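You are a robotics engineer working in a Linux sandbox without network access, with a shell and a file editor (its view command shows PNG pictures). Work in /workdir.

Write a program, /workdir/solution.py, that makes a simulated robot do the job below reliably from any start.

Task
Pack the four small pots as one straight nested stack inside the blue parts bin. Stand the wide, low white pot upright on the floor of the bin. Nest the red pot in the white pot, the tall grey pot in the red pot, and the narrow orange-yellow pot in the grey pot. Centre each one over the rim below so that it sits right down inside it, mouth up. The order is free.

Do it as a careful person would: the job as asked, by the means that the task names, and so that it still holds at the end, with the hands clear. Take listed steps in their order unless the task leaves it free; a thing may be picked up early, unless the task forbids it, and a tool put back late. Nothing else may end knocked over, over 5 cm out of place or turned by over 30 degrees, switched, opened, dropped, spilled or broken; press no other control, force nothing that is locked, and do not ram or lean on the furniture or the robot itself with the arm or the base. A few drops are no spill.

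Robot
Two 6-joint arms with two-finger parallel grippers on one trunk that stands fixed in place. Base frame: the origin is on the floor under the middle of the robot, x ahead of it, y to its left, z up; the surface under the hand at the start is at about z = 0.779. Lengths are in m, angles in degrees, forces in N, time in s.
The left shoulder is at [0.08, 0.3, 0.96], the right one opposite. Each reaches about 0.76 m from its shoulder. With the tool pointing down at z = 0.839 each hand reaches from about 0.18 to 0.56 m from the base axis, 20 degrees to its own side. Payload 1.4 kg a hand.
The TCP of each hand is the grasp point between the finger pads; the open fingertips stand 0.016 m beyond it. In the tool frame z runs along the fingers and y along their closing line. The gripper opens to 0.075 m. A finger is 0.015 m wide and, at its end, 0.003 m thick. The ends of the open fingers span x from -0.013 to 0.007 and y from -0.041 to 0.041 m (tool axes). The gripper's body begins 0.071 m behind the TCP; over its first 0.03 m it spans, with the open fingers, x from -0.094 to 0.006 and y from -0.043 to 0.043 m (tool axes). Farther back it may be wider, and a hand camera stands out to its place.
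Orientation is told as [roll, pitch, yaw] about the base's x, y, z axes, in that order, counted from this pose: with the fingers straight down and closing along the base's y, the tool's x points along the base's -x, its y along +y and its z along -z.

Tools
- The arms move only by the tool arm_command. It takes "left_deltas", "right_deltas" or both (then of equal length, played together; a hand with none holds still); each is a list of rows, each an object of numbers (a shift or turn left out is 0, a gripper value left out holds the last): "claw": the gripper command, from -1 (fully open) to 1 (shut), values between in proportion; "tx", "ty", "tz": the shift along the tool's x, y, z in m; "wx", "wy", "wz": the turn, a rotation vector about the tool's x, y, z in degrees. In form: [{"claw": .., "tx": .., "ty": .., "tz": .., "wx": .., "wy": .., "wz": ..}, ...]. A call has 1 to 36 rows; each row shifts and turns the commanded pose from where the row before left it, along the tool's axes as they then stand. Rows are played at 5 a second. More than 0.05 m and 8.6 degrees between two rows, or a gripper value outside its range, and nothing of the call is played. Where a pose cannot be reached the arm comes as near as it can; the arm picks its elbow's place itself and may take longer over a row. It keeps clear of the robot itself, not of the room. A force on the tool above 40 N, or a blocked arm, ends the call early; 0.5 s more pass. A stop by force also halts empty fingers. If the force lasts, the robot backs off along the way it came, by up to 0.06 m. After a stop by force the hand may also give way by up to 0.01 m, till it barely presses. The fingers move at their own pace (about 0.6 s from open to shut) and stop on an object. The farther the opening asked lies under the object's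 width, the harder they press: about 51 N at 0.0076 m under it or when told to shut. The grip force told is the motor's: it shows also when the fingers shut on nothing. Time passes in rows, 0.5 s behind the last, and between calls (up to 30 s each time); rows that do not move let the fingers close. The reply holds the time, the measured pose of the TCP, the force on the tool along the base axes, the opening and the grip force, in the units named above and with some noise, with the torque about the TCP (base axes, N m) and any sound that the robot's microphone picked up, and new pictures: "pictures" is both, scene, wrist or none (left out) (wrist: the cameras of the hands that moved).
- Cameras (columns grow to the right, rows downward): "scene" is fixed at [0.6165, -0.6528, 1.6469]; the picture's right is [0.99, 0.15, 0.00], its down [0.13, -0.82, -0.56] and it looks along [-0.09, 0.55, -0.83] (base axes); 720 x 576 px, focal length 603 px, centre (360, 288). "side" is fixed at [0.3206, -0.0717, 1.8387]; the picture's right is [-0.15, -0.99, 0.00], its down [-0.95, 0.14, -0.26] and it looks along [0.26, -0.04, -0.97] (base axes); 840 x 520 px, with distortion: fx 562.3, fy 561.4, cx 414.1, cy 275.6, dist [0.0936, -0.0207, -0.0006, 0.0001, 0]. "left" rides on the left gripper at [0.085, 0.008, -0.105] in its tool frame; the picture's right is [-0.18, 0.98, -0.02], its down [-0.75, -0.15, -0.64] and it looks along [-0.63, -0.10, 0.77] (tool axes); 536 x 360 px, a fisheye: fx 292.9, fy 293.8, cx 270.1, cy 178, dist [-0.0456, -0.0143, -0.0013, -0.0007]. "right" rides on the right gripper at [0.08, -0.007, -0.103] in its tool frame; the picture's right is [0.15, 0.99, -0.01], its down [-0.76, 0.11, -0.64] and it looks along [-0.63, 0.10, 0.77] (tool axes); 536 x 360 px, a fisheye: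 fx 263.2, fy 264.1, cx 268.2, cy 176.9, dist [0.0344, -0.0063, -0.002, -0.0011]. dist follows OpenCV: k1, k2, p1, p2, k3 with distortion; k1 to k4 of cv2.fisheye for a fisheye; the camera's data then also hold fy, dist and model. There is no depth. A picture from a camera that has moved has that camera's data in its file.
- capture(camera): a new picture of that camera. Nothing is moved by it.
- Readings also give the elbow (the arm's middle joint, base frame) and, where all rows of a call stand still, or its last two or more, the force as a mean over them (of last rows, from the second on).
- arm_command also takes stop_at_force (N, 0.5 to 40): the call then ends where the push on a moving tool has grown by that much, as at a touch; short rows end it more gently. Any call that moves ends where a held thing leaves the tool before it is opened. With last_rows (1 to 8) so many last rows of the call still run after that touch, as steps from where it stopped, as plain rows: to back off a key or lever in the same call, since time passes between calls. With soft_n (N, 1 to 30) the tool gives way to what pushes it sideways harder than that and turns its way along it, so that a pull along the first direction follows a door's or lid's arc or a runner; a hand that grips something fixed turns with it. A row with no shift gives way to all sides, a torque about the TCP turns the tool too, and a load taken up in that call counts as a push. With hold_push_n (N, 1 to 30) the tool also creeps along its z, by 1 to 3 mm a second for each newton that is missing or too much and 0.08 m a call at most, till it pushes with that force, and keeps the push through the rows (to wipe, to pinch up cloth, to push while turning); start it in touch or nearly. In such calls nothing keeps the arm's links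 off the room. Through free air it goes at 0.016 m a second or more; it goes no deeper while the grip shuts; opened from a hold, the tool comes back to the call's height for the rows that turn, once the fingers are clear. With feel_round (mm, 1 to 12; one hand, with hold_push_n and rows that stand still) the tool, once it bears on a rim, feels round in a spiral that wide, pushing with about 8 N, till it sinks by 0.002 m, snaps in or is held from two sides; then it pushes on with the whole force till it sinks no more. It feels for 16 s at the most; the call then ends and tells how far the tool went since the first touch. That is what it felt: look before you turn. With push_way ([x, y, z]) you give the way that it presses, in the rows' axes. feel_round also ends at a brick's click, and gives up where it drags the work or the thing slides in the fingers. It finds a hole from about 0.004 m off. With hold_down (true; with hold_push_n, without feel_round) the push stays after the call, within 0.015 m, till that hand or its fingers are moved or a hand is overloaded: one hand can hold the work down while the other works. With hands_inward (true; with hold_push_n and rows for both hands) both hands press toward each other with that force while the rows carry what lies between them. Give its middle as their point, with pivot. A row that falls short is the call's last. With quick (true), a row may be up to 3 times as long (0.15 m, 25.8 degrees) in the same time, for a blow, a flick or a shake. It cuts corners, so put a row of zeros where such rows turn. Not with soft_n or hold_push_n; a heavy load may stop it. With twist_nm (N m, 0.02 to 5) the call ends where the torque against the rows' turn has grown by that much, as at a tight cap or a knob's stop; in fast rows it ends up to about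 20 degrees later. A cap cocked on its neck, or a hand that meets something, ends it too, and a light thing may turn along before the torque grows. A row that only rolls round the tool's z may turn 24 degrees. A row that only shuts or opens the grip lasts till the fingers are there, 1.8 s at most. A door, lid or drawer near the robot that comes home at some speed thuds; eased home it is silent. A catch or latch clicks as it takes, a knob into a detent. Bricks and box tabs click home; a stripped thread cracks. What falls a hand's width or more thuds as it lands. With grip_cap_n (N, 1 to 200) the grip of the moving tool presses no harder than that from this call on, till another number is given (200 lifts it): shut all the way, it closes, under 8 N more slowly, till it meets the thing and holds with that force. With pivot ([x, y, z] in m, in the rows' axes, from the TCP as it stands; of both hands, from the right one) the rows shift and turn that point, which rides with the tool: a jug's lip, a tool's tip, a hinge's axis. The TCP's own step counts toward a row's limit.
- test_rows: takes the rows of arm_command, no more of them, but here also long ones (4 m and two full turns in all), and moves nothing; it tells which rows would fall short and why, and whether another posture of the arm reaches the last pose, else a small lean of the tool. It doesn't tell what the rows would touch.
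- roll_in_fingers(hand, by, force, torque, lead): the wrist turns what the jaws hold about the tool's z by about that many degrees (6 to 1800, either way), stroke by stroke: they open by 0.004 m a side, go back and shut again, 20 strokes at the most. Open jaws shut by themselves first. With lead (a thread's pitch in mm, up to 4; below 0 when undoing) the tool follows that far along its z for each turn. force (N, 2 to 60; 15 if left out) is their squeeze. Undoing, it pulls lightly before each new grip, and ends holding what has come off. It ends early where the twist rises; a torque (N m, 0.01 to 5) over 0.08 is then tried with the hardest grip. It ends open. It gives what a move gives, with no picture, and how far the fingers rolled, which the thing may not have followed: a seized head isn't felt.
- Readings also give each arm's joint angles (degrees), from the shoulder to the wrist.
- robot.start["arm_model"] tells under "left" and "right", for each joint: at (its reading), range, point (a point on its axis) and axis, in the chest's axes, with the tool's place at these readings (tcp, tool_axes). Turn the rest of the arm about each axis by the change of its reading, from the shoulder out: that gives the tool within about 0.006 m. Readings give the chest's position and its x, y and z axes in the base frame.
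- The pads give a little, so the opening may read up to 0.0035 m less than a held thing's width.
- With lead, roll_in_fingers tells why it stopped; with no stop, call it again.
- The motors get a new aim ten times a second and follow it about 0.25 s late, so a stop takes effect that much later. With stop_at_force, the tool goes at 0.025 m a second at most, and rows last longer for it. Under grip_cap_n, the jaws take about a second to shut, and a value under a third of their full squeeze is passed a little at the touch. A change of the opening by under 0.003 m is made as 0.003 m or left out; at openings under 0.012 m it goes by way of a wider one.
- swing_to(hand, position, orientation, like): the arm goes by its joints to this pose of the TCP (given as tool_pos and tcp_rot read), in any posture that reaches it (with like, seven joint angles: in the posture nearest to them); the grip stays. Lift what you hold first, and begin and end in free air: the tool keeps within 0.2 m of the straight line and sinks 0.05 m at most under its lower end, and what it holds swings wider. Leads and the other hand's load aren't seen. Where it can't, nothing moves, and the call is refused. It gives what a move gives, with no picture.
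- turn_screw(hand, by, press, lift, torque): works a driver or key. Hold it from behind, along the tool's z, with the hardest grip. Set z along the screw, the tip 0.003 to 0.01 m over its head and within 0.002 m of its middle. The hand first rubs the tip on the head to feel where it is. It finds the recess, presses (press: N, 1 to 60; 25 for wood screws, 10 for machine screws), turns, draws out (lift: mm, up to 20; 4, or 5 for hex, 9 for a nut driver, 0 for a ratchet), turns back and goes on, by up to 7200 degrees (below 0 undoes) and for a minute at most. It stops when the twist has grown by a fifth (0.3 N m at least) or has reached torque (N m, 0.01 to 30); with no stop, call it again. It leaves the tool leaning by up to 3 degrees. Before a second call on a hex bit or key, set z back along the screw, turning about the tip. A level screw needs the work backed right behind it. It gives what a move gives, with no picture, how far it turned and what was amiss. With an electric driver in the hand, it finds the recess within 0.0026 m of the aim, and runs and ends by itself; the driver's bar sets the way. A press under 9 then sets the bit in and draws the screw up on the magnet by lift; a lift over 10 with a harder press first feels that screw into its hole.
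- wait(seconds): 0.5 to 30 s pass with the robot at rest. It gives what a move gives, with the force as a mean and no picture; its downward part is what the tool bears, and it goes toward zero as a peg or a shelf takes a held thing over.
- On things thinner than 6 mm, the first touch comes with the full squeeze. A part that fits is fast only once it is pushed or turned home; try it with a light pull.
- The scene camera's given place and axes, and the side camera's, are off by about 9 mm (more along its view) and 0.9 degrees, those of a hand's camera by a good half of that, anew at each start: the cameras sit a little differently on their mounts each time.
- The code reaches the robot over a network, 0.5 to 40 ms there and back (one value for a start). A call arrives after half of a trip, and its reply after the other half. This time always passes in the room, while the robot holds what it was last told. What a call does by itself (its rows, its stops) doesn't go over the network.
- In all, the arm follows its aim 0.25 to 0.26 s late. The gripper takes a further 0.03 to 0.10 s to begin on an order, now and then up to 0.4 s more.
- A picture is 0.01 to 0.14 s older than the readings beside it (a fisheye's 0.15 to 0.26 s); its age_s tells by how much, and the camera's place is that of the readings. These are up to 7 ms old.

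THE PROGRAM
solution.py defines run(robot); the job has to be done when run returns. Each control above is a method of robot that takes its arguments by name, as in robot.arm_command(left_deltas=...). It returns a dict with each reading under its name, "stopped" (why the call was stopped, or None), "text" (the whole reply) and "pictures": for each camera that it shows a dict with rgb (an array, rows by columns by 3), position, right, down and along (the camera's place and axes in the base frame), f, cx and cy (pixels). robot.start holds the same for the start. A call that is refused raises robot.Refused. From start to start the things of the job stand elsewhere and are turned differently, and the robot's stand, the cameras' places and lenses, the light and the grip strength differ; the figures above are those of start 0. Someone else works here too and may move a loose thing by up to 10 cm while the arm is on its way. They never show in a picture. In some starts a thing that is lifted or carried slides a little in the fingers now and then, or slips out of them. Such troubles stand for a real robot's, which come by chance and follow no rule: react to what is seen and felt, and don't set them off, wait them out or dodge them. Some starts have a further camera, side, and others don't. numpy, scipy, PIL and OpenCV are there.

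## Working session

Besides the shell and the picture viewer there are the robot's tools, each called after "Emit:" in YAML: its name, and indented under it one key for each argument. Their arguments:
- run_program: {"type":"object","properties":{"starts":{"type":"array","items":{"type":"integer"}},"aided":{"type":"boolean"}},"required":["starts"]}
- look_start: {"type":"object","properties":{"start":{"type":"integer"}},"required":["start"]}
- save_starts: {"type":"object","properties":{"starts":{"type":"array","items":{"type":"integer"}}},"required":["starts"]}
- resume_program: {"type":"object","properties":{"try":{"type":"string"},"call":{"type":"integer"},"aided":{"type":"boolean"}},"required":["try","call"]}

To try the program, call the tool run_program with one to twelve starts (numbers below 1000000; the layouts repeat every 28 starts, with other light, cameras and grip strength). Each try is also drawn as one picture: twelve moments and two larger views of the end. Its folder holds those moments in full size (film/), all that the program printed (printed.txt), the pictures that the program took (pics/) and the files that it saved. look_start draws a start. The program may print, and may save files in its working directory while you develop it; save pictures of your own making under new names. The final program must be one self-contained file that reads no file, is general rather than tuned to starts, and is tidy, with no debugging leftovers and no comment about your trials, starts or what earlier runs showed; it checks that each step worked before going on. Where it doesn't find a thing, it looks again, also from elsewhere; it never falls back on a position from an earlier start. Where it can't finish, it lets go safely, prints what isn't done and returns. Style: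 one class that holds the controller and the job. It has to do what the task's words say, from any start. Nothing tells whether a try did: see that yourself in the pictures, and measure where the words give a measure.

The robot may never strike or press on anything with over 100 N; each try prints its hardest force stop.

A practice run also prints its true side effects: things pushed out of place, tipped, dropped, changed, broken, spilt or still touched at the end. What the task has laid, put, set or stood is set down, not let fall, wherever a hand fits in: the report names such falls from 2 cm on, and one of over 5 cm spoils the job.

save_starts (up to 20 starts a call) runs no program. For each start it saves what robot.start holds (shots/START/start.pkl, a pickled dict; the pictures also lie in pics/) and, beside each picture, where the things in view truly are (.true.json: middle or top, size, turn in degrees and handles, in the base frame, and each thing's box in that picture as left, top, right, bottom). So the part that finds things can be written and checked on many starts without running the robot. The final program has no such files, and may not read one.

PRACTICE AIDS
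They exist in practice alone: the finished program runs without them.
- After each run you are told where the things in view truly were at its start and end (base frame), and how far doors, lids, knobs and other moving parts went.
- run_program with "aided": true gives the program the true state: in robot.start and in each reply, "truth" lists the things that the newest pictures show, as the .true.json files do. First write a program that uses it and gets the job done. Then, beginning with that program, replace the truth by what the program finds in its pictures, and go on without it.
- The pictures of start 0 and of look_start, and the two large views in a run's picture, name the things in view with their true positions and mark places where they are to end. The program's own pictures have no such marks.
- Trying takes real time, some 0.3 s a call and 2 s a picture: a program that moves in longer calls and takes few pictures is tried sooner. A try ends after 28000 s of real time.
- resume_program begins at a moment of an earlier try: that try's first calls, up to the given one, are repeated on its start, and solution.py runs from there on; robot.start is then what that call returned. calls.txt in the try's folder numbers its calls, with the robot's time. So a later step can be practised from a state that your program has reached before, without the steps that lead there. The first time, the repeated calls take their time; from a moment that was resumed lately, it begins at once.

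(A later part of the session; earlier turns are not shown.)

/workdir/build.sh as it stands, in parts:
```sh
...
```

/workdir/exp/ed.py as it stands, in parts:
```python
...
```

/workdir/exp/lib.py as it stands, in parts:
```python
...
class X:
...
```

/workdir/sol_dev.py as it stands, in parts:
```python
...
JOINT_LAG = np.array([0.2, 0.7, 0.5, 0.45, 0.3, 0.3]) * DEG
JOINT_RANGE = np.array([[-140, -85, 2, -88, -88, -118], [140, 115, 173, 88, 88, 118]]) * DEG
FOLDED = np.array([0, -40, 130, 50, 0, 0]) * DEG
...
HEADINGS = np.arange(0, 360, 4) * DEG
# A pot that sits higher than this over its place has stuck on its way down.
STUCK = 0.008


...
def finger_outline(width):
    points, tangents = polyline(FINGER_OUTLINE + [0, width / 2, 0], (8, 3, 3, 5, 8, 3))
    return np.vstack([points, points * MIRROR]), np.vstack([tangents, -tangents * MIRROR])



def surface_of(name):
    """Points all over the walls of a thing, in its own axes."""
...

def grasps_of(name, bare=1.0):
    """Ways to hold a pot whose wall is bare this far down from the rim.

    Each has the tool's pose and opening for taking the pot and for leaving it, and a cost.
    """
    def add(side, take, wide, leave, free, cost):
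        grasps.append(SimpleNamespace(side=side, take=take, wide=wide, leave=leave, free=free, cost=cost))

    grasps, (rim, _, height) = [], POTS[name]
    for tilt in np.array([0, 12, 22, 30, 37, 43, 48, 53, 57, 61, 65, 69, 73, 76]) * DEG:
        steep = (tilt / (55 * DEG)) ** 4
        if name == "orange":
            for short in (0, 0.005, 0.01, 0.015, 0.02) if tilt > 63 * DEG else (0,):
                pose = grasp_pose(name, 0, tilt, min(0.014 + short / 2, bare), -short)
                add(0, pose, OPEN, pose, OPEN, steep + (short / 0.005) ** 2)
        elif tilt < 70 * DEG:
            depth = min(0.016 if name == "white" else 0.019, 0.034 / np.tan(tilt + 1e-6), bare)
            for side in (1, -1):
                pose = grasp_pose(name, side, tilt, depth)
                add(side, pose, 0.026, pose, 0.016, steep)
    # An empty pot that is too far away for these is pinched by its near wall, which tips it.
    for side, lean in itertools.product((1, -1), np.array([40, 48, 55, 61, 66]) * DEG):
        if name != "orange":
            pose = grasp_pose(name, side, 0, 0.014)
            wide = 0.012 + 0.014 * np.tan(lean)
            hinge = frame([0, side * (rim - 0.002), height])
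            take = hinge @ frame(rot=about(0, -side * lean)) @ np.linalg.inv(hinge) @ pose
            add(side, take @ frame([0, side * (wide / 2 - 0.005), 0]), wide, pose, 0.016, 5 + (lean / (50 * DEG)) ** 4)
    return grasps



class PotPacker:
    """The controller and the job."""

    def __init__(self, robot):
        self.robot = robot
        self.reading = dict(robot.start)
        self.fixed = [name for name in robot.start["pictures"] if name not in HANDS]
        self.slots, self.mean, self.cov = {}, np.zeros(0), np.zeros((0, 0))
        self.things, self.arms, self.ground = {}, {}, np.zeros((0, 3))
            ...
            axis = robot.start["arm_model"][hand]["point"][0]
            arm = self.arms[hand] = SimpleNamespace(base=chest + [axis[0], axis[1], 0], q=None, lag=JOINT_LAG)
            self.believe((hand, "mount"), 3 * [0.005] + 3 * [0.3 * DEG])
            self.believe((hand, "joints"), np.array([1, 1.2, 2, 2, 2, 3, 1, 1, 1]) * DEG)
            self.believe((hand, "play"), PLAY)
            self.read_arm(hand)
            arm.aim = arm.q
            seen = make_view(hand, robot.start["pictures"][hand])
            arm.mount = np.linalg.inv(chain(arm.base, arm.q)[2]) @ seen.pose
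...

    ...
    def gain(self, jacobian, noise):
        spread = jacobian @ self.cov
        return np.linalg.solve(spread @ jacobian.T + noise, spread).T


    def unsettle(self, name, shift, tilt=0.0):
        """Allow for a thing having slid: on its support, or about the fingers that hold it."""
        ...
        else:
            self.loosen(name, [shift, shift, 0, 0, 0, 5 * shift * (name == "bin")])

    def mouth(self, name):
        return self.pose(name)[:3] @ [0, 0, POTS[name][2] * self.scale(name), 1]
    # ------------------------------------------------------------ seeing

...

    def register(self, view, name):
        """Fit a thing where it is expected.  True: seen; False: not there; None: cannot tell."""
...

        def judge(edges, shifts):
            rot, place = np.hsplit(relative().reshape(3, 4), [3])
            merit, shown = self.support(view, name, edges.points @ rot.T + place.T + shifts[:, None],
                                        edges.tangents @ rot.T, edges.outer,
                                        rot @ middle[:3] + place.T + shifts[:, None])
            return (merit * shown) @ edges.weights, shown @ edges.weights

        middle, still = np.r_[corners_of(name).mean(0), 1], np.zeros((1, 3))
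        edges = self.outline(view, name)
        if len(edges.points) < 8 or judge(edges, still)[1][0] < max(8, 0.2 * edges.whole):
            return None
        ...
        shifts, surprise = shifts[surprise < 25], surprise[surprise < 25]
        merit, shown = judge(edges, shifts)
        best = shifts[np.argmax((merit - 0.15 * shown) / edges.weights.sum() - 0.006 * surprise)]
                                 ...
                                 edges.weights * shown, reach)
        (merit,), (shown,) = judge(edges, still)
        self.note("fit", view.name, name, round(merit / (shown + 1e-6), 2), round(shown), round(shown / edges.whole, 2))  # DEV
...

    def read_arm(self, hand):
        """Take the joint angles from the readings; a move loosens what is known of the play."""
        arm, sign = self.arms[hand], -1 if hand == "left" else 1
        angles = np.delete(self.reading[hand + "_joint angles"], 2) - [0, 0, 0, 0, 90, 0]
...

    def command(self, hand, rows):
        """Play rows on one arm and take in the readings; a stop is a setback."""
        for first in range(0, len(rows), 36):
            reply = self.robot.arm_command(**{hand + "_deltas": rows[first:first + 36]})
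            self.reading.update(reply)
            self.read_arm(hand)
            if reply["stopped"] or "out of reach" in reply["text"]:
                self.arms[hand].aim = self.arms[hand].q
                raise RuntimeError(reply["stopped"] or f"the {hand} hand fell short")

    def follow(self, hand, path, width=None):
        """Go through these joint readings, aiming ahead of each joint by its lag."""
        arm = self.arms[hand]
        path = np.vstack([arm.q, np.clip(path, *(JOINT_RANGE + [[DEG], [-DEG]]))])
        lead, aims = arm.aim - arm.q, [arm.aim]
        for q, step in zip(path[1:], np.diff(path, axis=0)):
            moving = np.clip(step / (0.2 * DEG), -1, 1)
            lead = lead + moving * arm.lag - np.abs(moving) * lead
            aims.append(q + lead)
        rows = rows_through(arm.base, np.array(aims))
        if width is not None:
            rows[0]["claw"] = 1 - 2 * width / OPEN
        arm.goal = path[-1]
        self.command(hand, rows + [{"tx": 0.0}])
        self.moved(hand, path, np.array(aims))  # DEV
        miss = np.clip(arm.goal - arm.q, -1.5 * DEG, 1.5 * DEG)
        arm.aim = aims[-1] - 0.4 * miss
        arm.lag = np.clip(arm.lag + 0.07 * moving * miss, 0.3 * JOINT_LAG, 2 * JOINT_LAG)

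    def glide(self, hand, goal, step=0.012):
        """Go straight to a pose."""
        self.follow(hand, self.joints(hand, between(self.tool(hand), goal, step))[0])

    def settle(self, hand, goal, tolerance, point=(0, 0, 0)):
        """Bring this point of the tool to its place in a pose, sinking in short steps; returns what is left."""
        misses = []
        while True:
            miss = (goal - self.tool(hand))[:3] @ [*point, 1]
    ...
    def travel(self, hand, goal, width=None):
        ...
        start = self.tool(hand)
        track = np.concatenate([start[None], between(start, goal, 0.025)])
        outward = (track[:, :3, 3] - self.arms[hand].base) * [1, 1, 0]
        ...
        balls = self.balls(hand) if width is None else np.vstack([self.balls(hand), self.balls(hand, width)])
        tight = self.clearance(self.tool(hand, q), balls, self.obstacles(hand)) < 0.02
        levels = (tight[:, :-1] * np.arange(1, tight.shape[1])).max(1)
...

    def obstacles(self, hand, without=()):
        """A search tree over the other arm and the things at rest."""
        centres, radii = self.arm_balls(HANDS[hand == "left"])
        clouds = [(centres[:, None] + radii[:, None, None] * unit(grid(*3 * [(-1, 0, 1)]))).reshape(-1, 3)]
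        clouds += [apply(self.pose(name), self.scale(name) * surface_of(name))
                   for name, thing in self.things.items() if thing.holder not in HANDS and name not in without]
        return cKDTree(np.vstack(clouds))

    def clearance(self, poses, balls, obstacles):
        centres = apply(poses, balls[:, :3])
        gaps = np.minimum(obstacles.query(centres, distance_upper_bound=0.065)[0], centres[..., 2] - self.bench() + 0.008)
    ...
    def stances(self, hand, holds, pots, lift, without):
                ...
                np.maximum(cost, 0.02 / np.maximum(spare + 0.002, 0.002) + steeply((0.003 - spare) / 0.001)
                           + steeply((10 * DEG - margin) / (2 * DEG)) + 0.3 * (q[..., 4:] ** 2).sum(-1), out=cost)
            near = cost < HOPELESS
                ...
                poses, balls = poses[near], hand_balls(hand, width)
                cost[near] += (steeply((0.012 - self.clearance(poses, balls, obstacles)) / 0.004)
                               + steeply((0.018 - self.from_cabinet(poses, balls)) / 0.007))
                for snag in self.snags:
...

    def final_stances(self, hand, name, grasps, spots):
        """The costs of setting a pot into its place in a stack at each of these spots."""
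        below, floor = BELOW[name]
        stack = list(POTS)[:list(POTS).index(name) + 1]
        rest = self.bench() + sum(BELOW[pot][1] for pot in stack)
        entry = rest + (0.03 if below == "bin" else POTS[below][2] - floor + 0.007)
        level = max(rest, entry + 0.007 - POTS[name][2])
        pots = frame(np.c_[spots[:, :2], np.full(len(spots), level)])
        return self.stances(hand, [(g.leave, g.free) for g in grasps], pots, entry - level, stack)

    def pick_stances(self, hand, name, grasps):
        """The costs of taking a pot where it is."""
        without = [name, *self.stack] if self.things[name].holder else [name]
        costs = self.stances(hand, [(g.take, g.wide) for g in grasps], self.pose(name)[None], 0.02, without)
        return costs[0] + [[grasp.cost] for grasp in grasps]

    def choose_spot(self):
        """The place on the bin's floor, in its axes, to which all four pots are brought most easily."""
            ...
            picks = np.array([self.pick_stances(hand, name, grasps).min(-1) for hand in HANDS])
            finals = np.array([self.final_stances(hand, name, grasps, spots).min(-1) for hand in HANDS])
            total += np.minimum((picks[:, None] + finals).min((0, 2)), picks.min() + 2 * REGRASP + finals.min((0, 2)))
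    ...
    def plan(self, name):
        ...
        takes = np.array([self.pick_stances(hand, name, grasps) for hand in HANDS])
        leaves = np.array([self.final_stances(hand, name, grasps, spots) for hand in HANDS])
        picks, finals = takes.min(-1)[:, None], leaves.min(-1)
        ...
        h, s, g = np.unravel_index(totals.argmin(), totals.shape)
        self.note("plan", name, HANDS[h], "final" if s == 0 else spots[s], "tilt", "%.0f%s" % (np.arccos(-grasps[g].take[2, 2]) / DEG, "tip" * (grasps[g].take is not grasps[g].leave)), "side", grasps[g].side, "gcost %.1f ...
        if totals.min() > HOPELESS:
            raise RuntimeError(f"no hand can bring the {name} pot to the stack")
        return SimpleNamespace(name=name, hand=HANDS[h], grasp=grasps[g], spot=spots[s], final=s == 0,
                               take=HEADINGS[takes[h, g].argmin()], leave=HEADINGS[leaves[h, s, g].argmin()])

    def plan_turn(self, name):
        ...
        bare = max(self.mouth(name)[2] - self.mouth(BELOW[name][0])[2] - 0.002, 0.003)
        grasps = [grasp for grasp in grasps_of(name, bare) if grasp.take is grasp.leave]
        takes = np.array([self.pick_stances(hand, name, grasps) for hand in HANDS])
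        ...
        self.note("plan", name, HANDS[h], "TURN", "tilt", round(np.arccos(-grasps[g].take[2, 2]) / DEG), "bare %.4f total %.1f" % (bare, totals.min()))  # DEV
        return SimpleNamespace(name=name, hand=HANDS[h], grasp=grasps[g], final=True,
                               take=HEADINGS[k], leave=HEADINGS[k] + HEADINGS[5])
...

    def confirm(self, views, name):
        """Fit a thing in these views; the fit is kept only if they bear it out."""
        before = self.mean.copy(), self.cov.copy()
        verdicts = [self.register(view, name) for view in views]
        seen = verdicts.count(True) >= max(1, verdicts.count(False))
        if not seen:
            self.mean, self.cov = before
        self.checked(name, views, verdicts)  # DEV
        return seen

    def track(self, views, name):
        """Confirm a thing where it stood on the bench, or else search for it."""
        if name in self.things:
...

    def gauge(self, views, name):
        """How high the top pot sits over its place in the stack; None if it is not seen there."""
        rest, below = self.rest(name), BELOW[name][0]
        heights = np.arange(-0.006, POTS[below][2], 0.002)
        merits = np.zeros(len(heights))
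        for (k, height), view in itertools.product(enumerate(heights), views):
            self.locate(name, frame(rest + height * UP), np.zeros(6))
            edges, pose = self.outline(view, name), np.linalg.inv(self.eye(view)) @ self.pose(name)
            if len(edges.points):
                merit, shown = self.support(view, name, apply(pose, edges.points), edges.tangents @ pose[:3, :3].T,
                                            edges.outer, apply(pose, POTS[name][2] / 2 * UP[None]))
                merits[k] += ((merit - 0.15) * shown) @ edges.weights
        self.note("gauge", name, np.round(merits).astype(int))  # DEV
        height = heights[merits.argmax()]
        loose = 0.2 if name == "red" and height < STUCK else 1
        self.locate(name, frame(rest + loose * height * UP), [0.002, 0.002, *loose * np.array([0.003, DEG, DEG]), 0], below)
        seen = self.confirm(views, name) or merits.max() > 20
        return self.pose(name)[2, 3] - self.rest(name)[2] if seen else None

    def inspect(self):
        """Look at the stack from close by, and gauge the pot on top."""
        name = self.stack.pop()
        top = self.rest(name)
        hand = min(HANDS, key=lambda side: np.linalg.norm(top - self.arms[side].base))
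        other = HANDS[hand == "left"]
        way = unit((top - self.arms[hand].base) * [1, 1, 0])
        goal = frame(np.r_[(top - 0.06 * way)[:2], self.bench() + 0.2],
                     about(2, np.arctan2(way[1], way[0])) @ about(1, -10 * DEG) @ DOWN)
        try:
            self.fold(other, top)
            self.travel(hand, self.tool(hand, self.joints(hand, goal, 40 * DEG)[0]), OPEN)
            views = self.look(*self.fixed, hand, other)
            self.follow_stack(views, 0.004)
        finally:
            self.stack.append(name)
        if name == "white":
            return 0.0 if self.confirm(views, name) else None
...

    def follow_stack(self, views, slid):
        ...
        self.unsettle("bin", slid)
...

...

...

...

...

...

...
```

View /workdir/v/a.png

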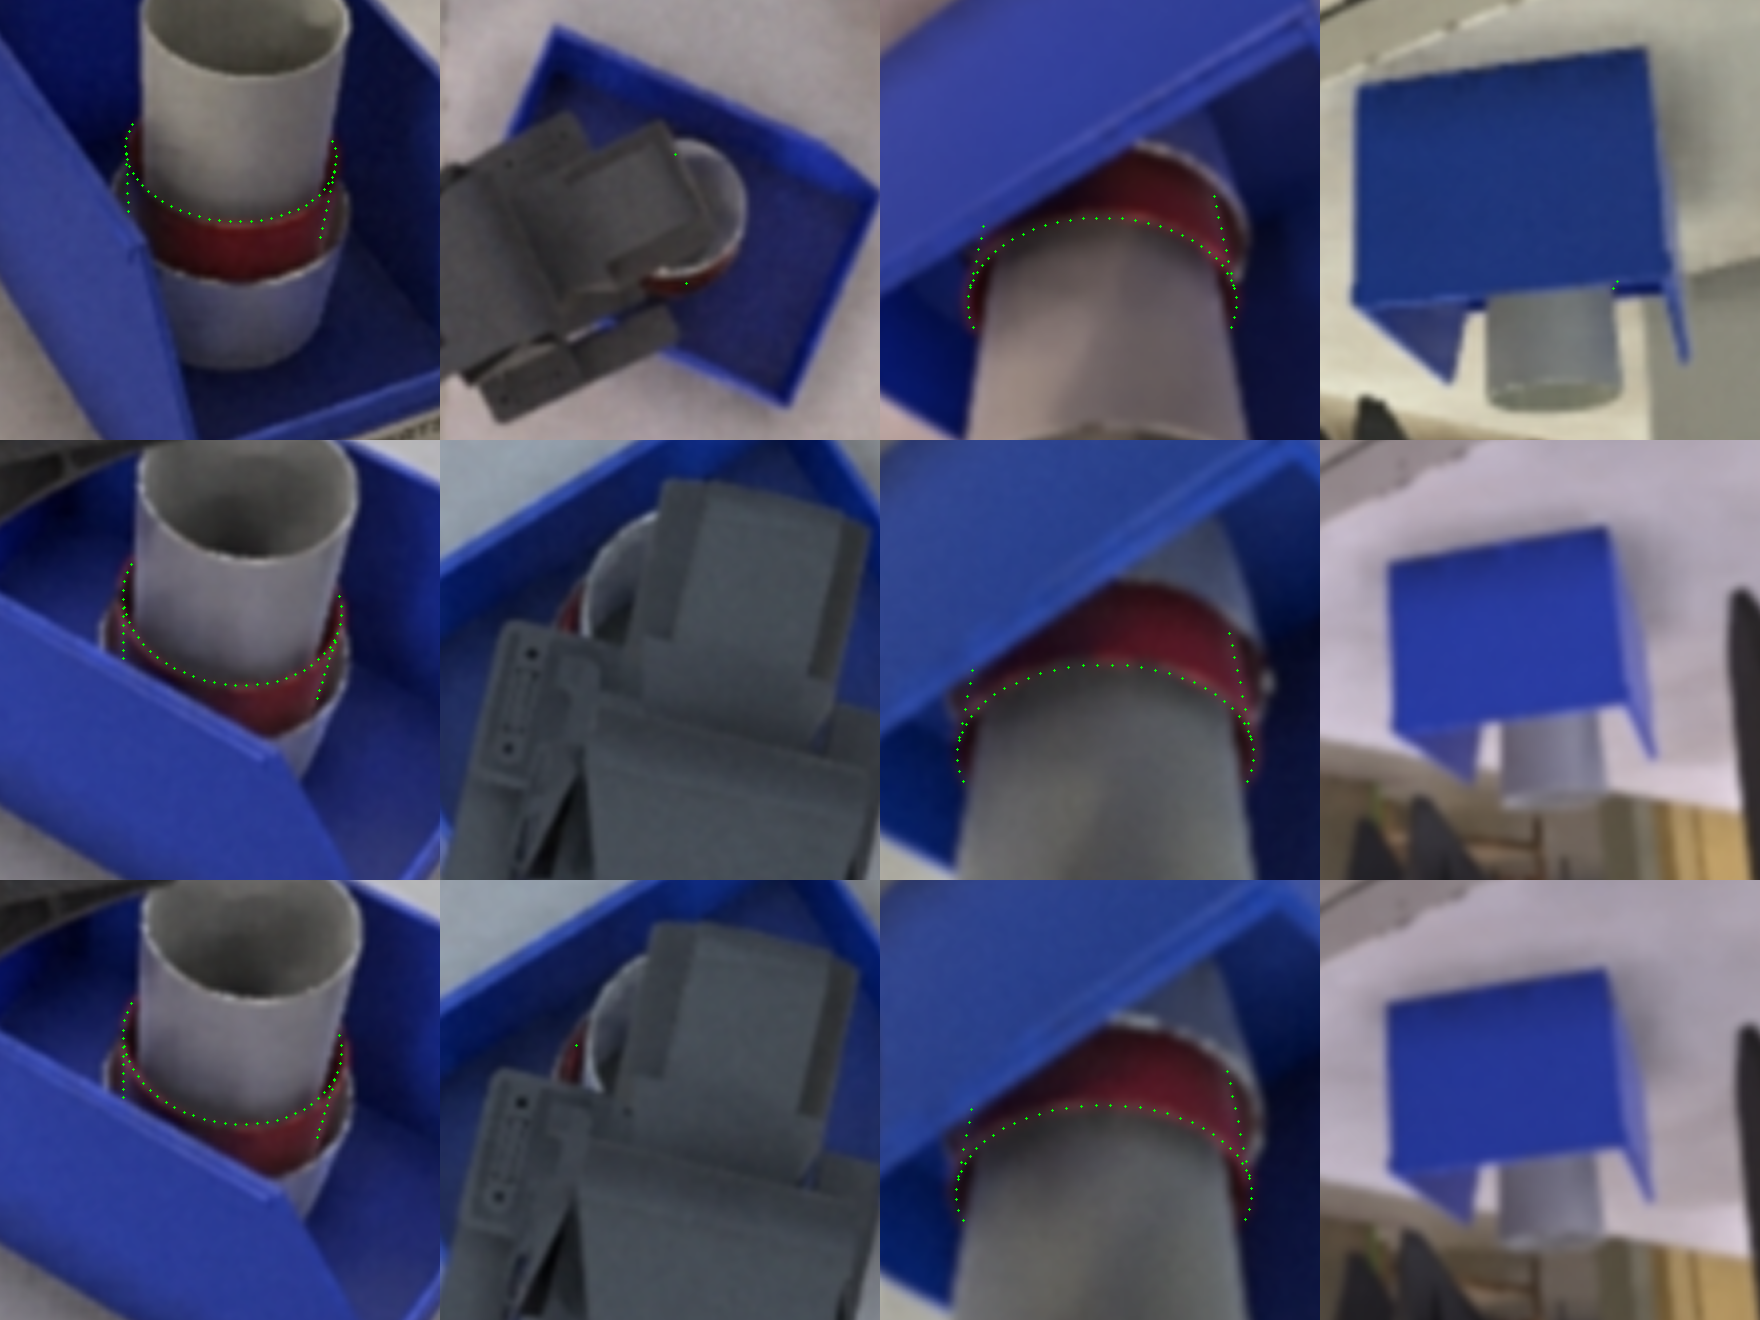

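```bash
cd /workdir && export OMP_NUM_THREADS=1 && cat > /tmp/e1.py <<'E'
import sys; sys.path[:0]=['exp']
from ed import *
A,C,D,M,P,G=('src/%s.py'%n for n in('a_head','c_core','d_see','e_move','f_plan','g_job'))
sub(A,'''# A pot that sits higher than this over its place has stuck on its way down.
STUCK = 0.008
''','''# Heights of a pot over its place: above the first it has stuck; up to the second it may be let go.
STUCK, LET_GO = 0.008, 0.018
''','''-tangents * MIRROR])



''','''-tangents * MIRROR])


''')
method(A,'grasps_of','''
def grasps_of(name, bare=1.0):
    """Ways to hold a pot whose wall is bare this far down from the rim.

    Each has the tool's pose and opening for taking the pot and for leaving it, the
    direction that the hand comes from, and a cost.  The filled orange pot is held from outside.
    """
    def add(side, pose, cost, **special):
        wide, free = (0.026, 0.016) if side else (OPEN, OPEN)
        usual = dict(side=side, take=pose, wide=wide, leave=pose, free=free, back=UP, tips=False, cost=cost)
        grasps.append(SimpleNamespace(**{**usual, **special}))

    grasps, (rim, _, height) = [], POTS[name]
    for tilt in np.array([0, 12, 22, 30, 37, 43, 48, 53, 57, 61, 65, 69, 73, 76]) * DEG:
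        steep = (tilt / (55 * DEG)) ** 4
        if name == "orange":
            for short in (0, 0.005, 0.01, 0.015, 0.02) if tilt > 63 * DEG else (0,):
                add(0, grasp_pose(name, 0, tilt, min(0.014 + short / 2, bare), -short), steep + (short / 0.005) ** 2)
        elif tilt < 70 * DEG:
            depth = min(0.016 if name == "white" else 0.019, 0.034 / np.tan(tilt + 1e-6), bare)
            for side in (1, -1):
                add(side, grasp_pose(name, side, tilt, depth), steep)
    # An empty pot that is too far away for these is pinched by its near wall, which tips it.
    for side, lean in itertools.product((1, -1), np.array([40, 48, 55, 61, 66]) * DEG):
        if name != "orange":
            pose = grasp_pose(name, side, 0, 0.014)
            wide = 0.014 + 0.014 * np.tan(lean)
            hinge = frame([0, side * (rim - 0.002), height])
            take = hinge @ frame(rot=about(0, -side * lean)) @ np.linalg.inv(hinge) @ pose
            add(side, pose, 5 + (lean / (50 * DEG)) ** 4, tips=True, wide=wide, back=-take[:3, 2],
                take=take @ frame([0, side * (wide / 2 - 0.006), 0]))
    return grasps


def finishes_of(name):
    """How far a pot may lean and how high it may be when it is let go, each with a cost; cheapest first.

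    Where the bin's wall keeps the hand up, a pot is stood on the edge of its foot or sinks the last bit alone.
    """
    choices = grid(np.array([0, 18, 32] if name == "white" else [0]) * DEG, np.linspace(0, LET_GO, 3))
    return sorted(((lean / (11 * DEG)) ** 2 + (drop / 0.007) ** 3, lean, drop) for lean, drop in choices)


def leaning(name, side, lean):
    """The pose of a pot that stands on the edge of its foot with this side raised."""
    _, foot, height = POTS[name]
    return frame(np.sin(lean) * np.array([0, side * height / 4, foot]), about(0, side * lean))
''')
sub(C,'''            arm = self.arms[hand] = SimpleNamespace(base=chest + [axis[0], axis[1], 0], q=None, lag=JOINT_LAG)
''','''            arm = self.arms[hand] = SimpleNamespace(base=chest + [axis[0], axis[1], 0], q=None, lag=JOINT_LAG, trim=0)
''','''            arm.aim = arm.q
''','''            arm.aim = arm.goal = arm.q
''','''spread).T


''','''spread).T

''','''5 * shift * (name == "bin")])''','''5 * shift * (name == "bin" or thing.origin[2, 2] < 0.5)])''',
'''POTS[name][2] * self.scale(name), 1]''','''POTS[name][2] * self.scale(name), 1]
''')
method(M,'command','''
    def command(self, hand, rows):
        """Play rows on one arm and take in the readings; a stop is a setback."""
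        arm = self.arms[hand]
        for first in range(0, len(rows), 36):
            reply = self.robot.arm_command(**{hand + "_deltas": rows[first:first + 36]})
            self.read_arm(hand, reply)
            if reply["stopped"]:
                arm.aim = arm.q
                raise RuntimeError(reply["stopped"])
            if "out of reach" in reply["text"]:
                # The commanded pose is now unknown: set it to where the arm has come to rest.
                self.read_arm(hand, self.robot.wait(seconds=0.5))
                arm.aim = arm.q
                position, orientation, like = (
                    list(self.reading[hand + key]) for key in ("_tool_pos", "_tcp_rot", "_joint angles"))
                self.read_arm(hand, self.robot.swing_to(hand=hand, position=position, orientation=orientation, like=like))
                raise RuntimeError(f"the {hand} hand fell short")
''')
sub(M,'''    def read_arm(self, hand):
        """Take the joint angles from the readings; a move loosens what is known of the play."""
''','''    def read_arm(self, hand, reply):
        """Take the joint angles from a reply; a move loosens what is known of the play."""
        self.reading.update(reply)
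''')
sub(C,"self.read_arm(hand)","self.read_arm(hand, robot.start)","self.reading = dict(robot.start)","self.reading = {}")
method(M,'follow','''
    def follow(self, hand, path, width=None):
        """Go through these joint readings, aiming ahead of each joint by its lag and a trim from the last misses."""
        arm = self.arms[hand]
        path = np.vstack([arm.q, np.clip(path, *JOINT_RANGE)])
        lead, aims = arm.aim - arm.q, [arm.aim]
        for q, step in zip(path[1:], np.diff(path, axis=0)):
            moving = np.clip(step / (0.2 * DEG), -1, 1)
            arm.trim *= np.exp(-np.abs(step).max() / (25 * DEG))
            lead = lead + moving * arm.lag + np.abs(moving) * (arm.trim - lead)
            aims.append(q + lead)
        rows = rows_through(arm.base, np.array(aims))
        if width is not None:
            rows[0]["claw"] = 1 - 2 * width / OPEN
        arm.goal = path[-1]
        self.command(hand, rows + [{"tx": 0.0}])
        self.moved(hand, path, np.array(aims))  # DEV
        miss = np.clip(arm.goal - arm.q, -DEG, DEG)
        arm.aim, arm.trim = aims[-1], np.clip(arm.trim + 0.4 * miss, -0.9 * DEG, 0.9 * DEG)
        arm.lag = np.clip(arm.lag + 0.07 * moving * miss, 0.3 * JOINT_LAG, 1.7 * JOINT_LAG)

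    def within_reach(self, hand, pose):
        """The pose, with the tool swung up a little about its tip where the arm is otherwise too short."""
        axis = unit(np.cross(pose[:3, 3] - self.arms[hand].base, UP))
        poses = np.array([nudged(pose, np.r_[0, 0, 0, angle * axis]) for angle in np.arange(15) * DEG])
        return poses[np.minimum(self.joints(hand, poses)[1], 0.008).argmax()]
''')
sub(A,"[[-140, -85, 2, -88, -88, -118], [140, 115, 173, 88, 88, 118]]","[[-138, -83, 4, -86, -86, -116], [138, 113, 171, 86, 86, 116]]")
sub(M,"between(start, goal, 0.025)])","between(start, self.within_reach(hand, goal), 0.025)])")
method(P,'obstacles','''
    def obstacles(self, hand, without=()):
        """A search tree over the things at rest and the other arm, with the room around and under it."""
        centres, radii = self.arm_balls(HANDS[hand == "left"])
        shells = centres[:, None] + (radii[:, None, None] + 0.02) * unit(grid(*3 * [(-1, 0, 1)]))
        clouds = [shells.reshape(-1, 3) - depth * UP for depth in np.arange(0, 0.2, 0.04)]
        clouds += [apply(self.pose(name), self.scale(name) * surface_of(name))
                   for name, thing in self.things.items() if thing.holder not in HANDS and name not in without]
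        return cKDTree(np.vstack(clouds))
''')
sub(P,"steeply((10 * DEG - margin)","steeply((8 * DEG - margin)",'''                cost[near] += (steeply((0.012 - self.clearance(poses, balls, obstacles)) / 0.004)
''','''                gap = self.clearance(poses, balls, obstacles)
                cost[near] += (steeply((0.012 - gap) / 0.004) + steeply((0.004 - gap) / 0.0008)
''')
method(P,'final_stances','''
    def final_stances(self, hand, name, grasps, spots):
        """The costs of setting a pot into a stack, by finish (as far as worth a look), spot, grasp and heading."""
        below, floor = BELOW[name]
        stack = list(POTS)[:list(POTS).index(name) + 1]
        rest = self.bench() + sum(BELOW[pot][1] for pot in stack)
        entry = rest + (0.03 if below == "bin" else POTS[below][2] - floor + 0.007)
        costs = []
        for cost, lean, drop in finishes_of(name):
            if costs and cost > np.min(costs):
                break
            level = max(rest, entry + 0.007 - POTS[name][2]) + drop
            pots = frame(np.c_[spots[:, :2], np.full(len(spots), level)])
            holds = [(leaning(name, grasp.side, lean) @ grasp.leave, grasp.free) for grasp in grasps]
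            costs.append(cost + self.stances(hand, holds, pots, 0.008 if lean else entry - level, stack))
        return np.array(costs)
''')
sub(P,"self.final_stances(hand, name, grasps, spots).min(-1) for","self.final_stances(hand, name, grasps, spots).min((0, -1)) for",
"self.final_stances(hand, name, grasps, spots) for","self.final_stances(hand, name, grasps, spots).min(0) for",
'(grasps[g].take is not grasps[g].leave)','grasps[g].tips','if grasp.take is grasp.leave]','if not grasp.tips]',
'''spot=spots[s], final=s == 0,
                               take=''','''spot=spots[s], final=s == 0, lean=0, drop=0,
                               take=''','''grasp=grasps[g], final=True,''','''grasp=grasps[g], final=True, lean=0, drop=0,''')
method(G,'confirm','''
    def confirm(self, views, name):
        """Fit a thing in these views, and keep the fit if they bear it out.  None: they cannot tell."""
        before = self.mean.copy(), self.cov.copy()
        verdicts = [self.register(view, name) for view in views]
        if verdicts.count(True) >= max(1, verdicts.count(False)):
            self.checked(name, views, verdicts)  # DEV
            return True
        self.mean, self.cov = before
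        self.checked(name, views, verdicts)  # DEV
        return False if False in verdicts else None
''')
method(G,'gauge','''
    def gauge(self, views, name):
        """How high the top pot sits over its place in the stack; None if it is not seen there."""
        below = BELOW[name][0]
        rest, heights = self.rest(name), np.arange(-0.006, 0.05, 0.002) if below in POTS else np.zeros(1)
        shifts = grid(*2 * [np.arange(-0.026, 0.0261, 0.002)], [0])
        merits = np.tile(-np.square(shifts / 0.007).sum(1), (len(heights), 1))
        for row, height in zip(merits, heights):
            self.locate(name, frame(rest + height * UP), np.zeros(6))
            for view, pot in itertools.product(views, self.stack[-2:]):
                edges = self.outline(view, pot)
                if len(edges.points):
                    merit, shown = self.judge(view, pot, edges, shifts @ self.eye(view)[:3, :3])
                    row += merit - 0.15 * shown
        level, best = np.unravel_index(merits.argmax(), merits.shape)
        self.note("gauge", name, shifts[best] * 1000, np.round(merits.max(1)).astype(int))  # DEV
        # The white pot stands flat, and so does the red one once it is down.
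        loose = 0 if name == "white" else 0.2 if name == "red" and heights[level] < STUCK else 1
        spread = [0.0015, 0.0015, *loose * np.array([0.003, DEG, DEG]), 0]
        self.locate(name, frame(rest + loose * heights[level] * UP), spread, below)
        self.mean[self.slots["white"][:3]] += shifts[best] @ self.pose("bin")[:3, :3]
        self.unsettle("white", 0.003)
        seen = self.confirm(views, self.tallest())
        if name in COLOURED:
            band = apply(self.pose(name), corners_of(name)[20:] * 0.9)
            seen = seen and any(sample(view.colour[name] * view.valid, project(view, self.eye(view), band)).mean() > 0.15
                                for view in views)
        return self.pose(name)[2, 3] - self.rest(name)[2] if seen else None
''')
method(G,'inspect','''
    def inspect(self):
        """Look at the stack from close by, and gauge the pot on top."""
        top = self.rest(self.stack[-1])
        hand, other = sorted(HANDS, key=lambda side: np.linalg.norm(top - self.arms[side].base))
        way = unit((top - self.arms[hand].base) * [1, 1, 0])
        goal = frame(np.r_[(top - 0.06 * way)[:2], self.bench() + 0.2],
                     about(2, np.arctan2(way[1], way[0])) @ about(1, -10 * DEG) @ DOWN)
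        self.fold(other, top)
        self.travel(hand, self.tool(hand, self.joints(hand, self.within_reach(hand, goal), 40 * DEG)[0]), OPEN)
        views = self.look(*self.fixed, hand, other)
        self.track(views, "bin")
        return self.gauge(views, self.stack[-1])

    def tallest(self):
        return max(self.stack, key=lambda name: self.mouth(name)[2])
''')
method(G,'follow_stack','''
    def follow_stack(self, views, slid):
        """Fit the bin and the stack in it, which may have slid by about so much; False if they are gone."""
        def there(name, base):
            for shift in (slid, 0.01):
                self.unsettle(base, shift)
                if self.confirm(views, name) is not False:
                    return True
            return False

        return there("bin", "bin") and (not self.stack or there(self.tallest(), "white"))
''')
sub(D,'''    def register(self, view, name):''','''    def judge(self, view, name, edges, shifts):
        """The summed support for a thing's edges, and how much of them shows, at each shift (camera axes)."""
        pose, scale = np.linalg.inv(self.eye(view)) @ self.pose(name), self.scale(name)
        points = apply(pose, scale * np.vstack([edges.points, corners_of(name).mean(0)])) + shifts[:, None]
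        merit, shown = self.support(view, name, points[:, :-1], edges.tangents @ pose[:3, :3].T,
                                    edges.outer, points[:, -1:])
        return (merit * shown) @ edges.weights, shown @ edges.weights

    def register(self, view, name):''','''        def judge(edges, shifts):
            rot, place = np.hsplit(relative().reshape(3, 4), [3])
            merit, shown = self.support(view, name, edges.points @ rot.T + place.T + shifts[:, None],
                                        edges.tangents @ rot.T, edges.outer,
                                        rot @ middle[:3] + place.T + shifts[:, None])
            return (merit * shown) @ edges.weights, shown @ edges.weights

''','','or judge(edges, still)','or self.judge(view, name, edges, still)','= judge(edges, shifts)','= self.judge(view, name, edges, shifts)','= judge(edges, still)','= self.judge(view, name, edges, still)')
sub(G,'''[0.005, 0.005, 0, 0, 0, 0], BELOW''','''np.zeros(6), BELOW''',
'''0.04 < width < 2 * POTS''','''0.05 < width < 2 * POTS''',
'''and move.final and not self.follow_stack(views, 0.008):''','''and move.final:''',
'''self.pose(name) @ frame(height * UP, about(2, move.take)) @ move.grasp.take''','''self.pose(name) @ frame(rot=about(2, move.take)) @ shifted(move.grasp.take, height * move.grasp.back)''',
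'''                seen = self.follow_stack(views, 0.002)
            else:
                self.unsettle(name, 0.006)
                seen = self.confirm(views, name)
            if not seen or''','''                self.follow_stack(views, 0.002)
            else:
                self.unsettle(name, 0.006)
            if not self.confirm(views, name) or''',
'''        width = self.grip(hand, 0)
        # Only''','''        shut = 0 if grasp.side else 0.046
        width = self.grip(hand, shut)
        # Only''','''(0.003 if width > 0.04 else -0.003) * UP), 0.0015)
            width = self.grip(hand, 0)''','''(0.003 if width > 0.05 else -0.003) * UP), 0.0015)
            width = self.grip(hand, shut)''',
'''        held, tipped = np.linalg.inv(grasp.leave), grasp.take is not grasp.leave
        if not tipped:''','''        held = np.linalg.inv(grasp.leave)
        if not grasp.tips:''','0.008 if tipped else','0.008 if grasp.tips else',
'''            move.leave = HEADINGS[costs.argmin()]
''','''            finish, _, _, heading = np.unravel_index(costs.argmin(), costs.shape)
            (_, move.lean, move.drop), move.leave = finishes_of(move.name)[finish], HEADINGS[heading]
            self.note("finish", round(move.lean / DEG), move.drop, "cost", costs.min())  # DEV
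''','''move.final, move.spot, move.leave = False, spots[spot], HEADINGS[heading]''','''move.final, move.spot, move.leave, move.lean, move.drop = False, spots[spot], HEADINGS[heading], 0, 0''')
method(G,'lead','''
    def lead(self, move, foot, lean=0.0):
        """The tool's pose that holds the pot with its foot there, and the foot in tool axes."""
        held = nudged(self.things[move.name].origin, self.value(move.name))
        pot = frame(foot, about(2, move.leave)) @ leaning(move.name, move.grasp.side, lean)
        return pot @ np.linalg.inv(held), held[:3, 3]
''')
method(G,'bring','''
    def bring(self, move, foot, tolerance, lean=0.0):
        goal, point = self.lead(move, foot, lean)
        return self.settle(move.hand, goal, tolerance, point)
''')
method(G,'stand','''
    def stand(self, move):
        """Set the held pot on the bench or on the floor of the bin."""
        def foot(height):
            return (self.rest(move.name) if move.final else np.r_[move.spot[:2], self.bench()]) + height * UP

        def hover(height):
            goal, point = self.lead(move, foot(height))
            self.settle(move.hand, self.within_reach(move.hand, goal), 0.005, point)

        low = max(0.028, move.drop + 2 * POTS[move.name][1] * np.sin(move.lean) + 0.01)
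        heights = (BIN[2] + 0.02, low) if move.final else (low,)
        self.travel(move.hand, self.lead(move, foot(heights[0]))[0])
        for height in heights:
            hover(height)
            self.watch(move, (move.hand, *self.fixed))
            hover(height)
            self.tell(move, "hover")  # DEV
        miss = self.bring(move, foot(move.drop), [0.006, 0.006, 0.003], move.lean)
        self.tell(move, "down")  # DEV
        if miss[2] < -LET_GO:
            raise RuntimeError(f"the {move.name} pot does not come down")
''')
sub(G,'''        end = self.rest(move.name)
''','''        end = self.rest(move.name) + move.drop * UP
''','miss[2] < -0.015','miss[2] < -LET_GO')
E
python3 /tmp/e1.py && sh build.sh && cat > exp/t5.py <<'E'
import sys,time; sys.path[:0]=['exp']
from rp import *
for d in sys.argv[1:]:
    for l in open(d+'/log.txt'):
        w=l.split()
        if len(w)>3 and w[1]=='LOOK' and w[-2]=='inspect' and int(w[0][1:])<300:
            p,views,T=load(d[5:],int(w[2]),True); L=[]; p.note=lambda *w:L.append(w)
            n=list(POTS)[len(p.stack)]
            if '012_' in d: p.stack.append(n)
            n=p.stack[-1]
            t=time.time(); p.track(views,'bin'); h=p.gauge(views,n); b=BELOW[n][0]
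            g=[w for w in L if w[0]=='gauge'][0]; e=lambda k:(p.centre(k)-T[k]['centre'])*1e3
            out=f"{d[5:]} {w[2]} {n} h={None if h is None else round(h*1e3)} shift {g[2][:2]} m{g[3].max()} {L[-1][2]} err/below {(e(n)-e(b)).round()} top/bin {(e(p.tallest())-e('bin')).round()} {time.time()-t:.0f}s"
            if n!='orange':
                p.stack_up(list(POTS)[len(p.stack)]); h=p.gauge(views,p.stack[-1]); out+=f" | absent: {h} {L[-1][2]}"
            print(out,flush=True)
E
sed -i 's/            n=list(POTS)\[len(p.stack)\]\n//' exp/t5.py; python3 - <<'E'
s=open('exp/t5.py').read().replace("            n=list(POTS)[len(p.stack)]\n            if '012_' in d: p.stack.append(n)","            if '012_' in d: p.stack.append(list(POTS)[len(p.stack)])"); open('exp/t5.py','w').write(s)
E
(python3 exp/t5.py runs/012_start{4,19,17,9,2} > /tmp/o1 2>&1 &  python3 exp/t5.py runs/012_start{13,15,16,21,22} > /tmp/o2 2>&1; wait); cat /tmp/o1 /tmp/o2
```

```text
012_start4 6 white h=0 shift [-2. -6.] m114 sc+ si+ ri+ le. err/below [-0. -1.  1.] top/bin [-0. -1.  1.] 0s | absent: None sc. siX riX le.
012_start4 14 red h=0 shift [ 6. -2.] m155 sc+ si+ ri+ le. err/below [ 0. -0.  0.] top/bin [ 2. -1.  1.] 4s | absent: None scX siX ri. le.
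012_start4 22 grey h=-1 shift [-0. -0.] m134 sc+ si+ ri+ le+ err/below [-0. -1. -1.] top/bin [ 1. -1.  1.] 4s | absent: None sc+ si+ ri+ le+
012_start4 30 orange h=21 shift [ 2. -0.] m135 sc+ siX ri+ le+ err/below [ 2. -0. -1.] top/bin [ 0. -1.  1.] 3s
012_start4 34 orange h=20 shift [12. 10.] m119 sc+ siX ri+ le+ err/below [ 3. -1. -2.] top/bin [ 1. -1. -0.] 3s
012_start4 38 orange h=0 shift [-2. -0.] m110 sc+ si+ ri+ le+ err/below [ 2.  0. -2.] top/bin [-1. -2.  2.] 3s
012_start4 39 grey h=-3 shift [ 2. -0.] m134 sc+ si+ ri+ le+ err/below [ 2.  0. -1.] top/bin [-2. -1.  0.] 4s | absent: -1.7022721622073078e-05 sc+ si+ ri+ le+
012_start4 46 orange h=4 shift [-0. -0.] m120 sc+ si+ ri+ le+ err/below [3. 1. 2.] top/bin [-1. -1.  0.] 4s
012_start19 6 white h=0 shift [2. 2.] m120 sc+ si+ ri+ le. err/below [-1. -0.  2.] top/bin [-1. -0.  2.] 1s | absent: None scX si. riX le.
012_start19 14 red h=0 shift [ 2. -0.] m171 sc+ si. ri+ le. err/below [-0.  0.  0.] top/bin [-1. -0.  2.] 3s | absent: None scX si. riX le+
012_start19 23 grey h=1 shift [-0. -0.] m154 sc+ si. ri+ le. err/below [1. 1. 0.] top/bin [-1. -0.  2.] 3s | absent: None sc+ si. ri+ le.
012_start19 31 orange h=19 shift [-0. -0.] m166 sc+ si. ri+ le. err/below [ 3.  1. -2.] top/bin [-1.  0. -1.] 4s
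012_start19 34 orange h=0 shift [-6. 24.] m117 sc+ si+ ri+ le. err/below [ 1.  0. -1.] top/bin [-2. -1.  2.] 3s
012_start19 35 grey h=-3 shift [-2. 26.] m129 sc+ si+ ri+ le+ err/below [-2.  1. -1.] top/bin [-1.  0.  0.] 3s | absent: -8.366091533762443e-06 sc+ si+ ri+ le.
012_start19 42 orange h=-2 shift [-14.   2.] m79 sc+ si. ri+ le+ err/below [ 3.  1. -3.] top/bin [-3. -3.  5.] 3s
012_start19 43 grey h=-3 shift [-2. 10.] m153 sc+ si. ri+ le+ err/below [-1.  0. -1.] top/bin [-1.  1.  0.] 3s | absent: 0.0019992724178927723 sc+ si. ri+ le+
012_start17 8 white h=0 shift [-4. 14.] m165 sc+ si+ ri+ le+ err/below [-0. -0.  2.] top/bin [-0. -0.  2.] 1s | absent: None scX siX riX le.
012_start17 16 red h=0 shift [-2.  4.] m228 sc+ si+ ri+ le+ err/below [ 0. -0. -0.] top/bin [-1.  0.  2.] 4s | absent: 0.014908207411183816 scX si+ riX le+
012_start17 24 grey h=0 shift [-6. -0.] m175 sc+ si+ ri+ le+ err/below [ 2. -1. -1.] top/bin [-1.  3.  1.] 4s | absent: None sc+ si+ ri+ le+
012_start17 32 orange h=2 shift [-2. -0.] m144 sc+ si+ ri+ le+ err/below [ 1. -1.  2.] top/bin [-0.  0.  2.] 3s
012_start9 6 white h=0 shift [-2. -2.] m115 sc+ si. ri+ le. err/below [-3. -1.  2.] top/bin [-3. -1.  2.] 0s | absent: None scX si. riX le.
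012_start9 9 white h=0 shift [-0. -2.] m117 sc+ si. ri+ le. err/below [-2. -1.  2.] top/bin [-2. -1.  2.] 0s | absent: None scX si. riX le.
012_start9 17 red h=-1 shift [-0. -2.] m143 sc+ si. ri+ le. err/below [ 0.  0. -1.] top/bin [-2. -1.  1.] 3s | absent: None scX si. riX leX
012_start9 30 grey h=-2 shift [ 4. -4.] m133 sc+ si. ri+ leX err/below [ 2. -0. -3.] top/bin [-1. -1. -1.] 3s | absent: None sc+ si. ri+ leX
012_start9 38 orange h=18 shift [-2. -0.] m139 sc+ si. ri+ le+ err/below [ 1.  0. -4.] top/bin [-0. -2. -1.] 3s
012_start9 42 orange h=0 shift [-4. -2.] m104 sc+ si. ri+ leX err/below [-1.  0. -0.] top/bin [ 1. -3.  3.] 3s
012_start2 7 white h=0 shift [ 2. -4.] m109 sc+ si+ le+ ri. err/below [ 5. -4.  2.] top/bin [ 5. -4.  2.] 0s | absent: None scX si. leX ri.
012_start2 17 red h=-2 shift [ 6. -4.] m156 sc+ si. le+ ri. err/below [ 0. -0. -3.] top/bin [ 2. -1. -0.] 3s | absent: None scX si. leX riX
012_start2 25 grey h=-2 shift [ 2. -0.] m136 sc+ si. le+ riX err/below [-1.  0. -3.] top/bin [-0. -0. -3.] 3s | absent: None sc+ si. le+ riX
012_start2 33 orange h=0 shift [-2. -0.] m139 sc+ si. le+ riX err/below [ 2. -0. -1.] top/bin [-1. -1. -2.] 3s
012_start13 11 white h=0 shift [-0.  2.] m86 sc+ si+ ri+ le. err/below [-0. -1.  1.] top/bin [-0. -1.  1.] 0s | absent: None scX si. riX le.
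012_start13 19 red h=0 shift [-0.  2.] m122 sc+ si+ ri+ le. err/below [-0. -0.  0.] top/bin [-0. -0.  2.] 3s | absent: None scX si. riX leX
012_start13 27 grey h=-1 shift [-0. -0.] m144 sc+ si+ ri+ le+ err/below [ 1. -0. -1.] top/bin [-1. -0.  1.] 3s | absent: None sc+ si+ ri+ le+
012_start13 35 orange h=0 shift [-0. -0.] m135 sc+ si+ ri+ le+ err/below [-0.  1. -1.] top/bin [-2. -0.  1.] 3s
012_start15 6 white h=0 shift [-0. -0.] m43 sc+ si+ le. ri. err/below [-0.  0.  1.] top/bin [-0.  0.  1.] 0s | absent: None sc. siX le. ri.
012_start15 15 red h=1 shift [ 6. -0.] m58 sc+ si+ le+ ri. err/below [ 0. -0.  0.] top/bin [2. 0. 2.] 3s | absent: None scX siX le. riX
012_start15 18 red h=1 shift [-2.  6.] m51 sc+ si+ le. ri. err/below [0. 0. 1.] top/bin [1. 1. 2.] 3s | absent: None scX siX le. riX
012_start15 24 red h=0 shift [-8.  4.] m46 sc+ si+ le. ri. err/below [ 0. -0.  0.] top/bin [1. 1. 1.] 3s | absent: None scX siX le. ri.
012_start15 33 grey h=3 shift [ 2. -2.] m91 sc+ si+ le. ri+ err/below [1. 0. 2.] top/bin [ 1. -2.  4.] 3s | absent: None sc+ si+ le. ri+
012_start15 41 orange h=6 shift [-0. -2.] m70 sc+ si+ le. ri. err/below [ 2. -1.  6.] top/bin [ 1. -1.  3.] 3s
012_start16 11 white h=0 shift [6. 2.] m76 sc+ si. ri+ le. err/below [1. 0. 1.] top/bin [1. 0. 1.] 0s | absent: None scX si. riX le.
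012_start16 20 red h=0 shift [-0. -0.] m116 sc+ si. ri+ le. err/below [-0. -0. -0.] top/bin [ 0. -0.  1.] 3s | absent: None scX si. riX le+
012_start16 29 grey h=-1 shift [-0. -0.] m129 sc+ si. ri+ le+ err/below [ 1.  1. -0.] top/bin [-0.  0.  1.] 3s | absent: None sc+ si. ri+ le+
012_start16 33 grey h=-1 shift [ 2. -0.] m122 sc+ si. ri+ le+ err/below [ 1.  1. -0.] top/bin [-0.  1.  0.] 3s | absent: None sc+ si. ri+ le+
012_start16 41 orange h=2 shift [-2. -4.] m135 sc+ si. ri+ le+ err/below [ 0. -0.  1.] top/bin [ 0. -2.  0.] 3s
012_start21 6 white h=0 shift [-2. -2.] m145 sc+ si+ ri+ le. err/below [-1. -2.  3.] top/bin [-1. -2.  3.] 0s | absent: None scX siX riX le.
012_start21 14 red h=0 shift [-0. -2.] m183 sc+ si+ ri+ le. err/below [ 0.  0. -1.] top/bin [ 1. -0.  2.] 4s | absent: None scX siX riX leX
012_start21 22 grey h=-2 shift [-0. -4.] m153 sc+ si+ ri+ le+ err/below [ 1.  0. -2.] top/bin [-0.  0.  0.] 4s | absent: None sc+ si+ ri+ le.
012_start21 30 orange h=2 shift [-2. -2.] m126 sc+ si+ ri+ le+ err/below [ 1. -0.  1.] top/bin [-1.  0.  1.] 3s
012_start22 6 white h=0 shift [-2. -2.] m116 sc+ si+ le+ ri. err/below [ 0. -1.  1.] top/bin [ 0. -1.  1.] 0s | absent: None scX si. leX ri.
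012_start22 14 red h=-2 shift [-0. -0.] m154 sc+ si. le+ ri. err/below [-0.  0. -2.] top/bin [-0. -1. -1.] 3s | absent: None scX si. leX riX
012_start22 22 grey h=-2 shift [-0. -0.] m165 sc+ si. le+ ri+ err/below [ 1. -0. -3.] top/bin [-0. -0. -3.] 3s | absent: None sc+ si. le+ ri+
012_start22 30 orange h=15 shift [-0. -0.] m164 sc+ si. le+ ri. err/below [-0.  0. -4.] top/bin [ 2.  0. -5.] 3s
012_start22 34 orange h=0 shift [-0. -0.] m141 sc+ si. le+ riX err/below [ 1.  0. -0.] top/bin [ 1. -0. -1.] 3s
```

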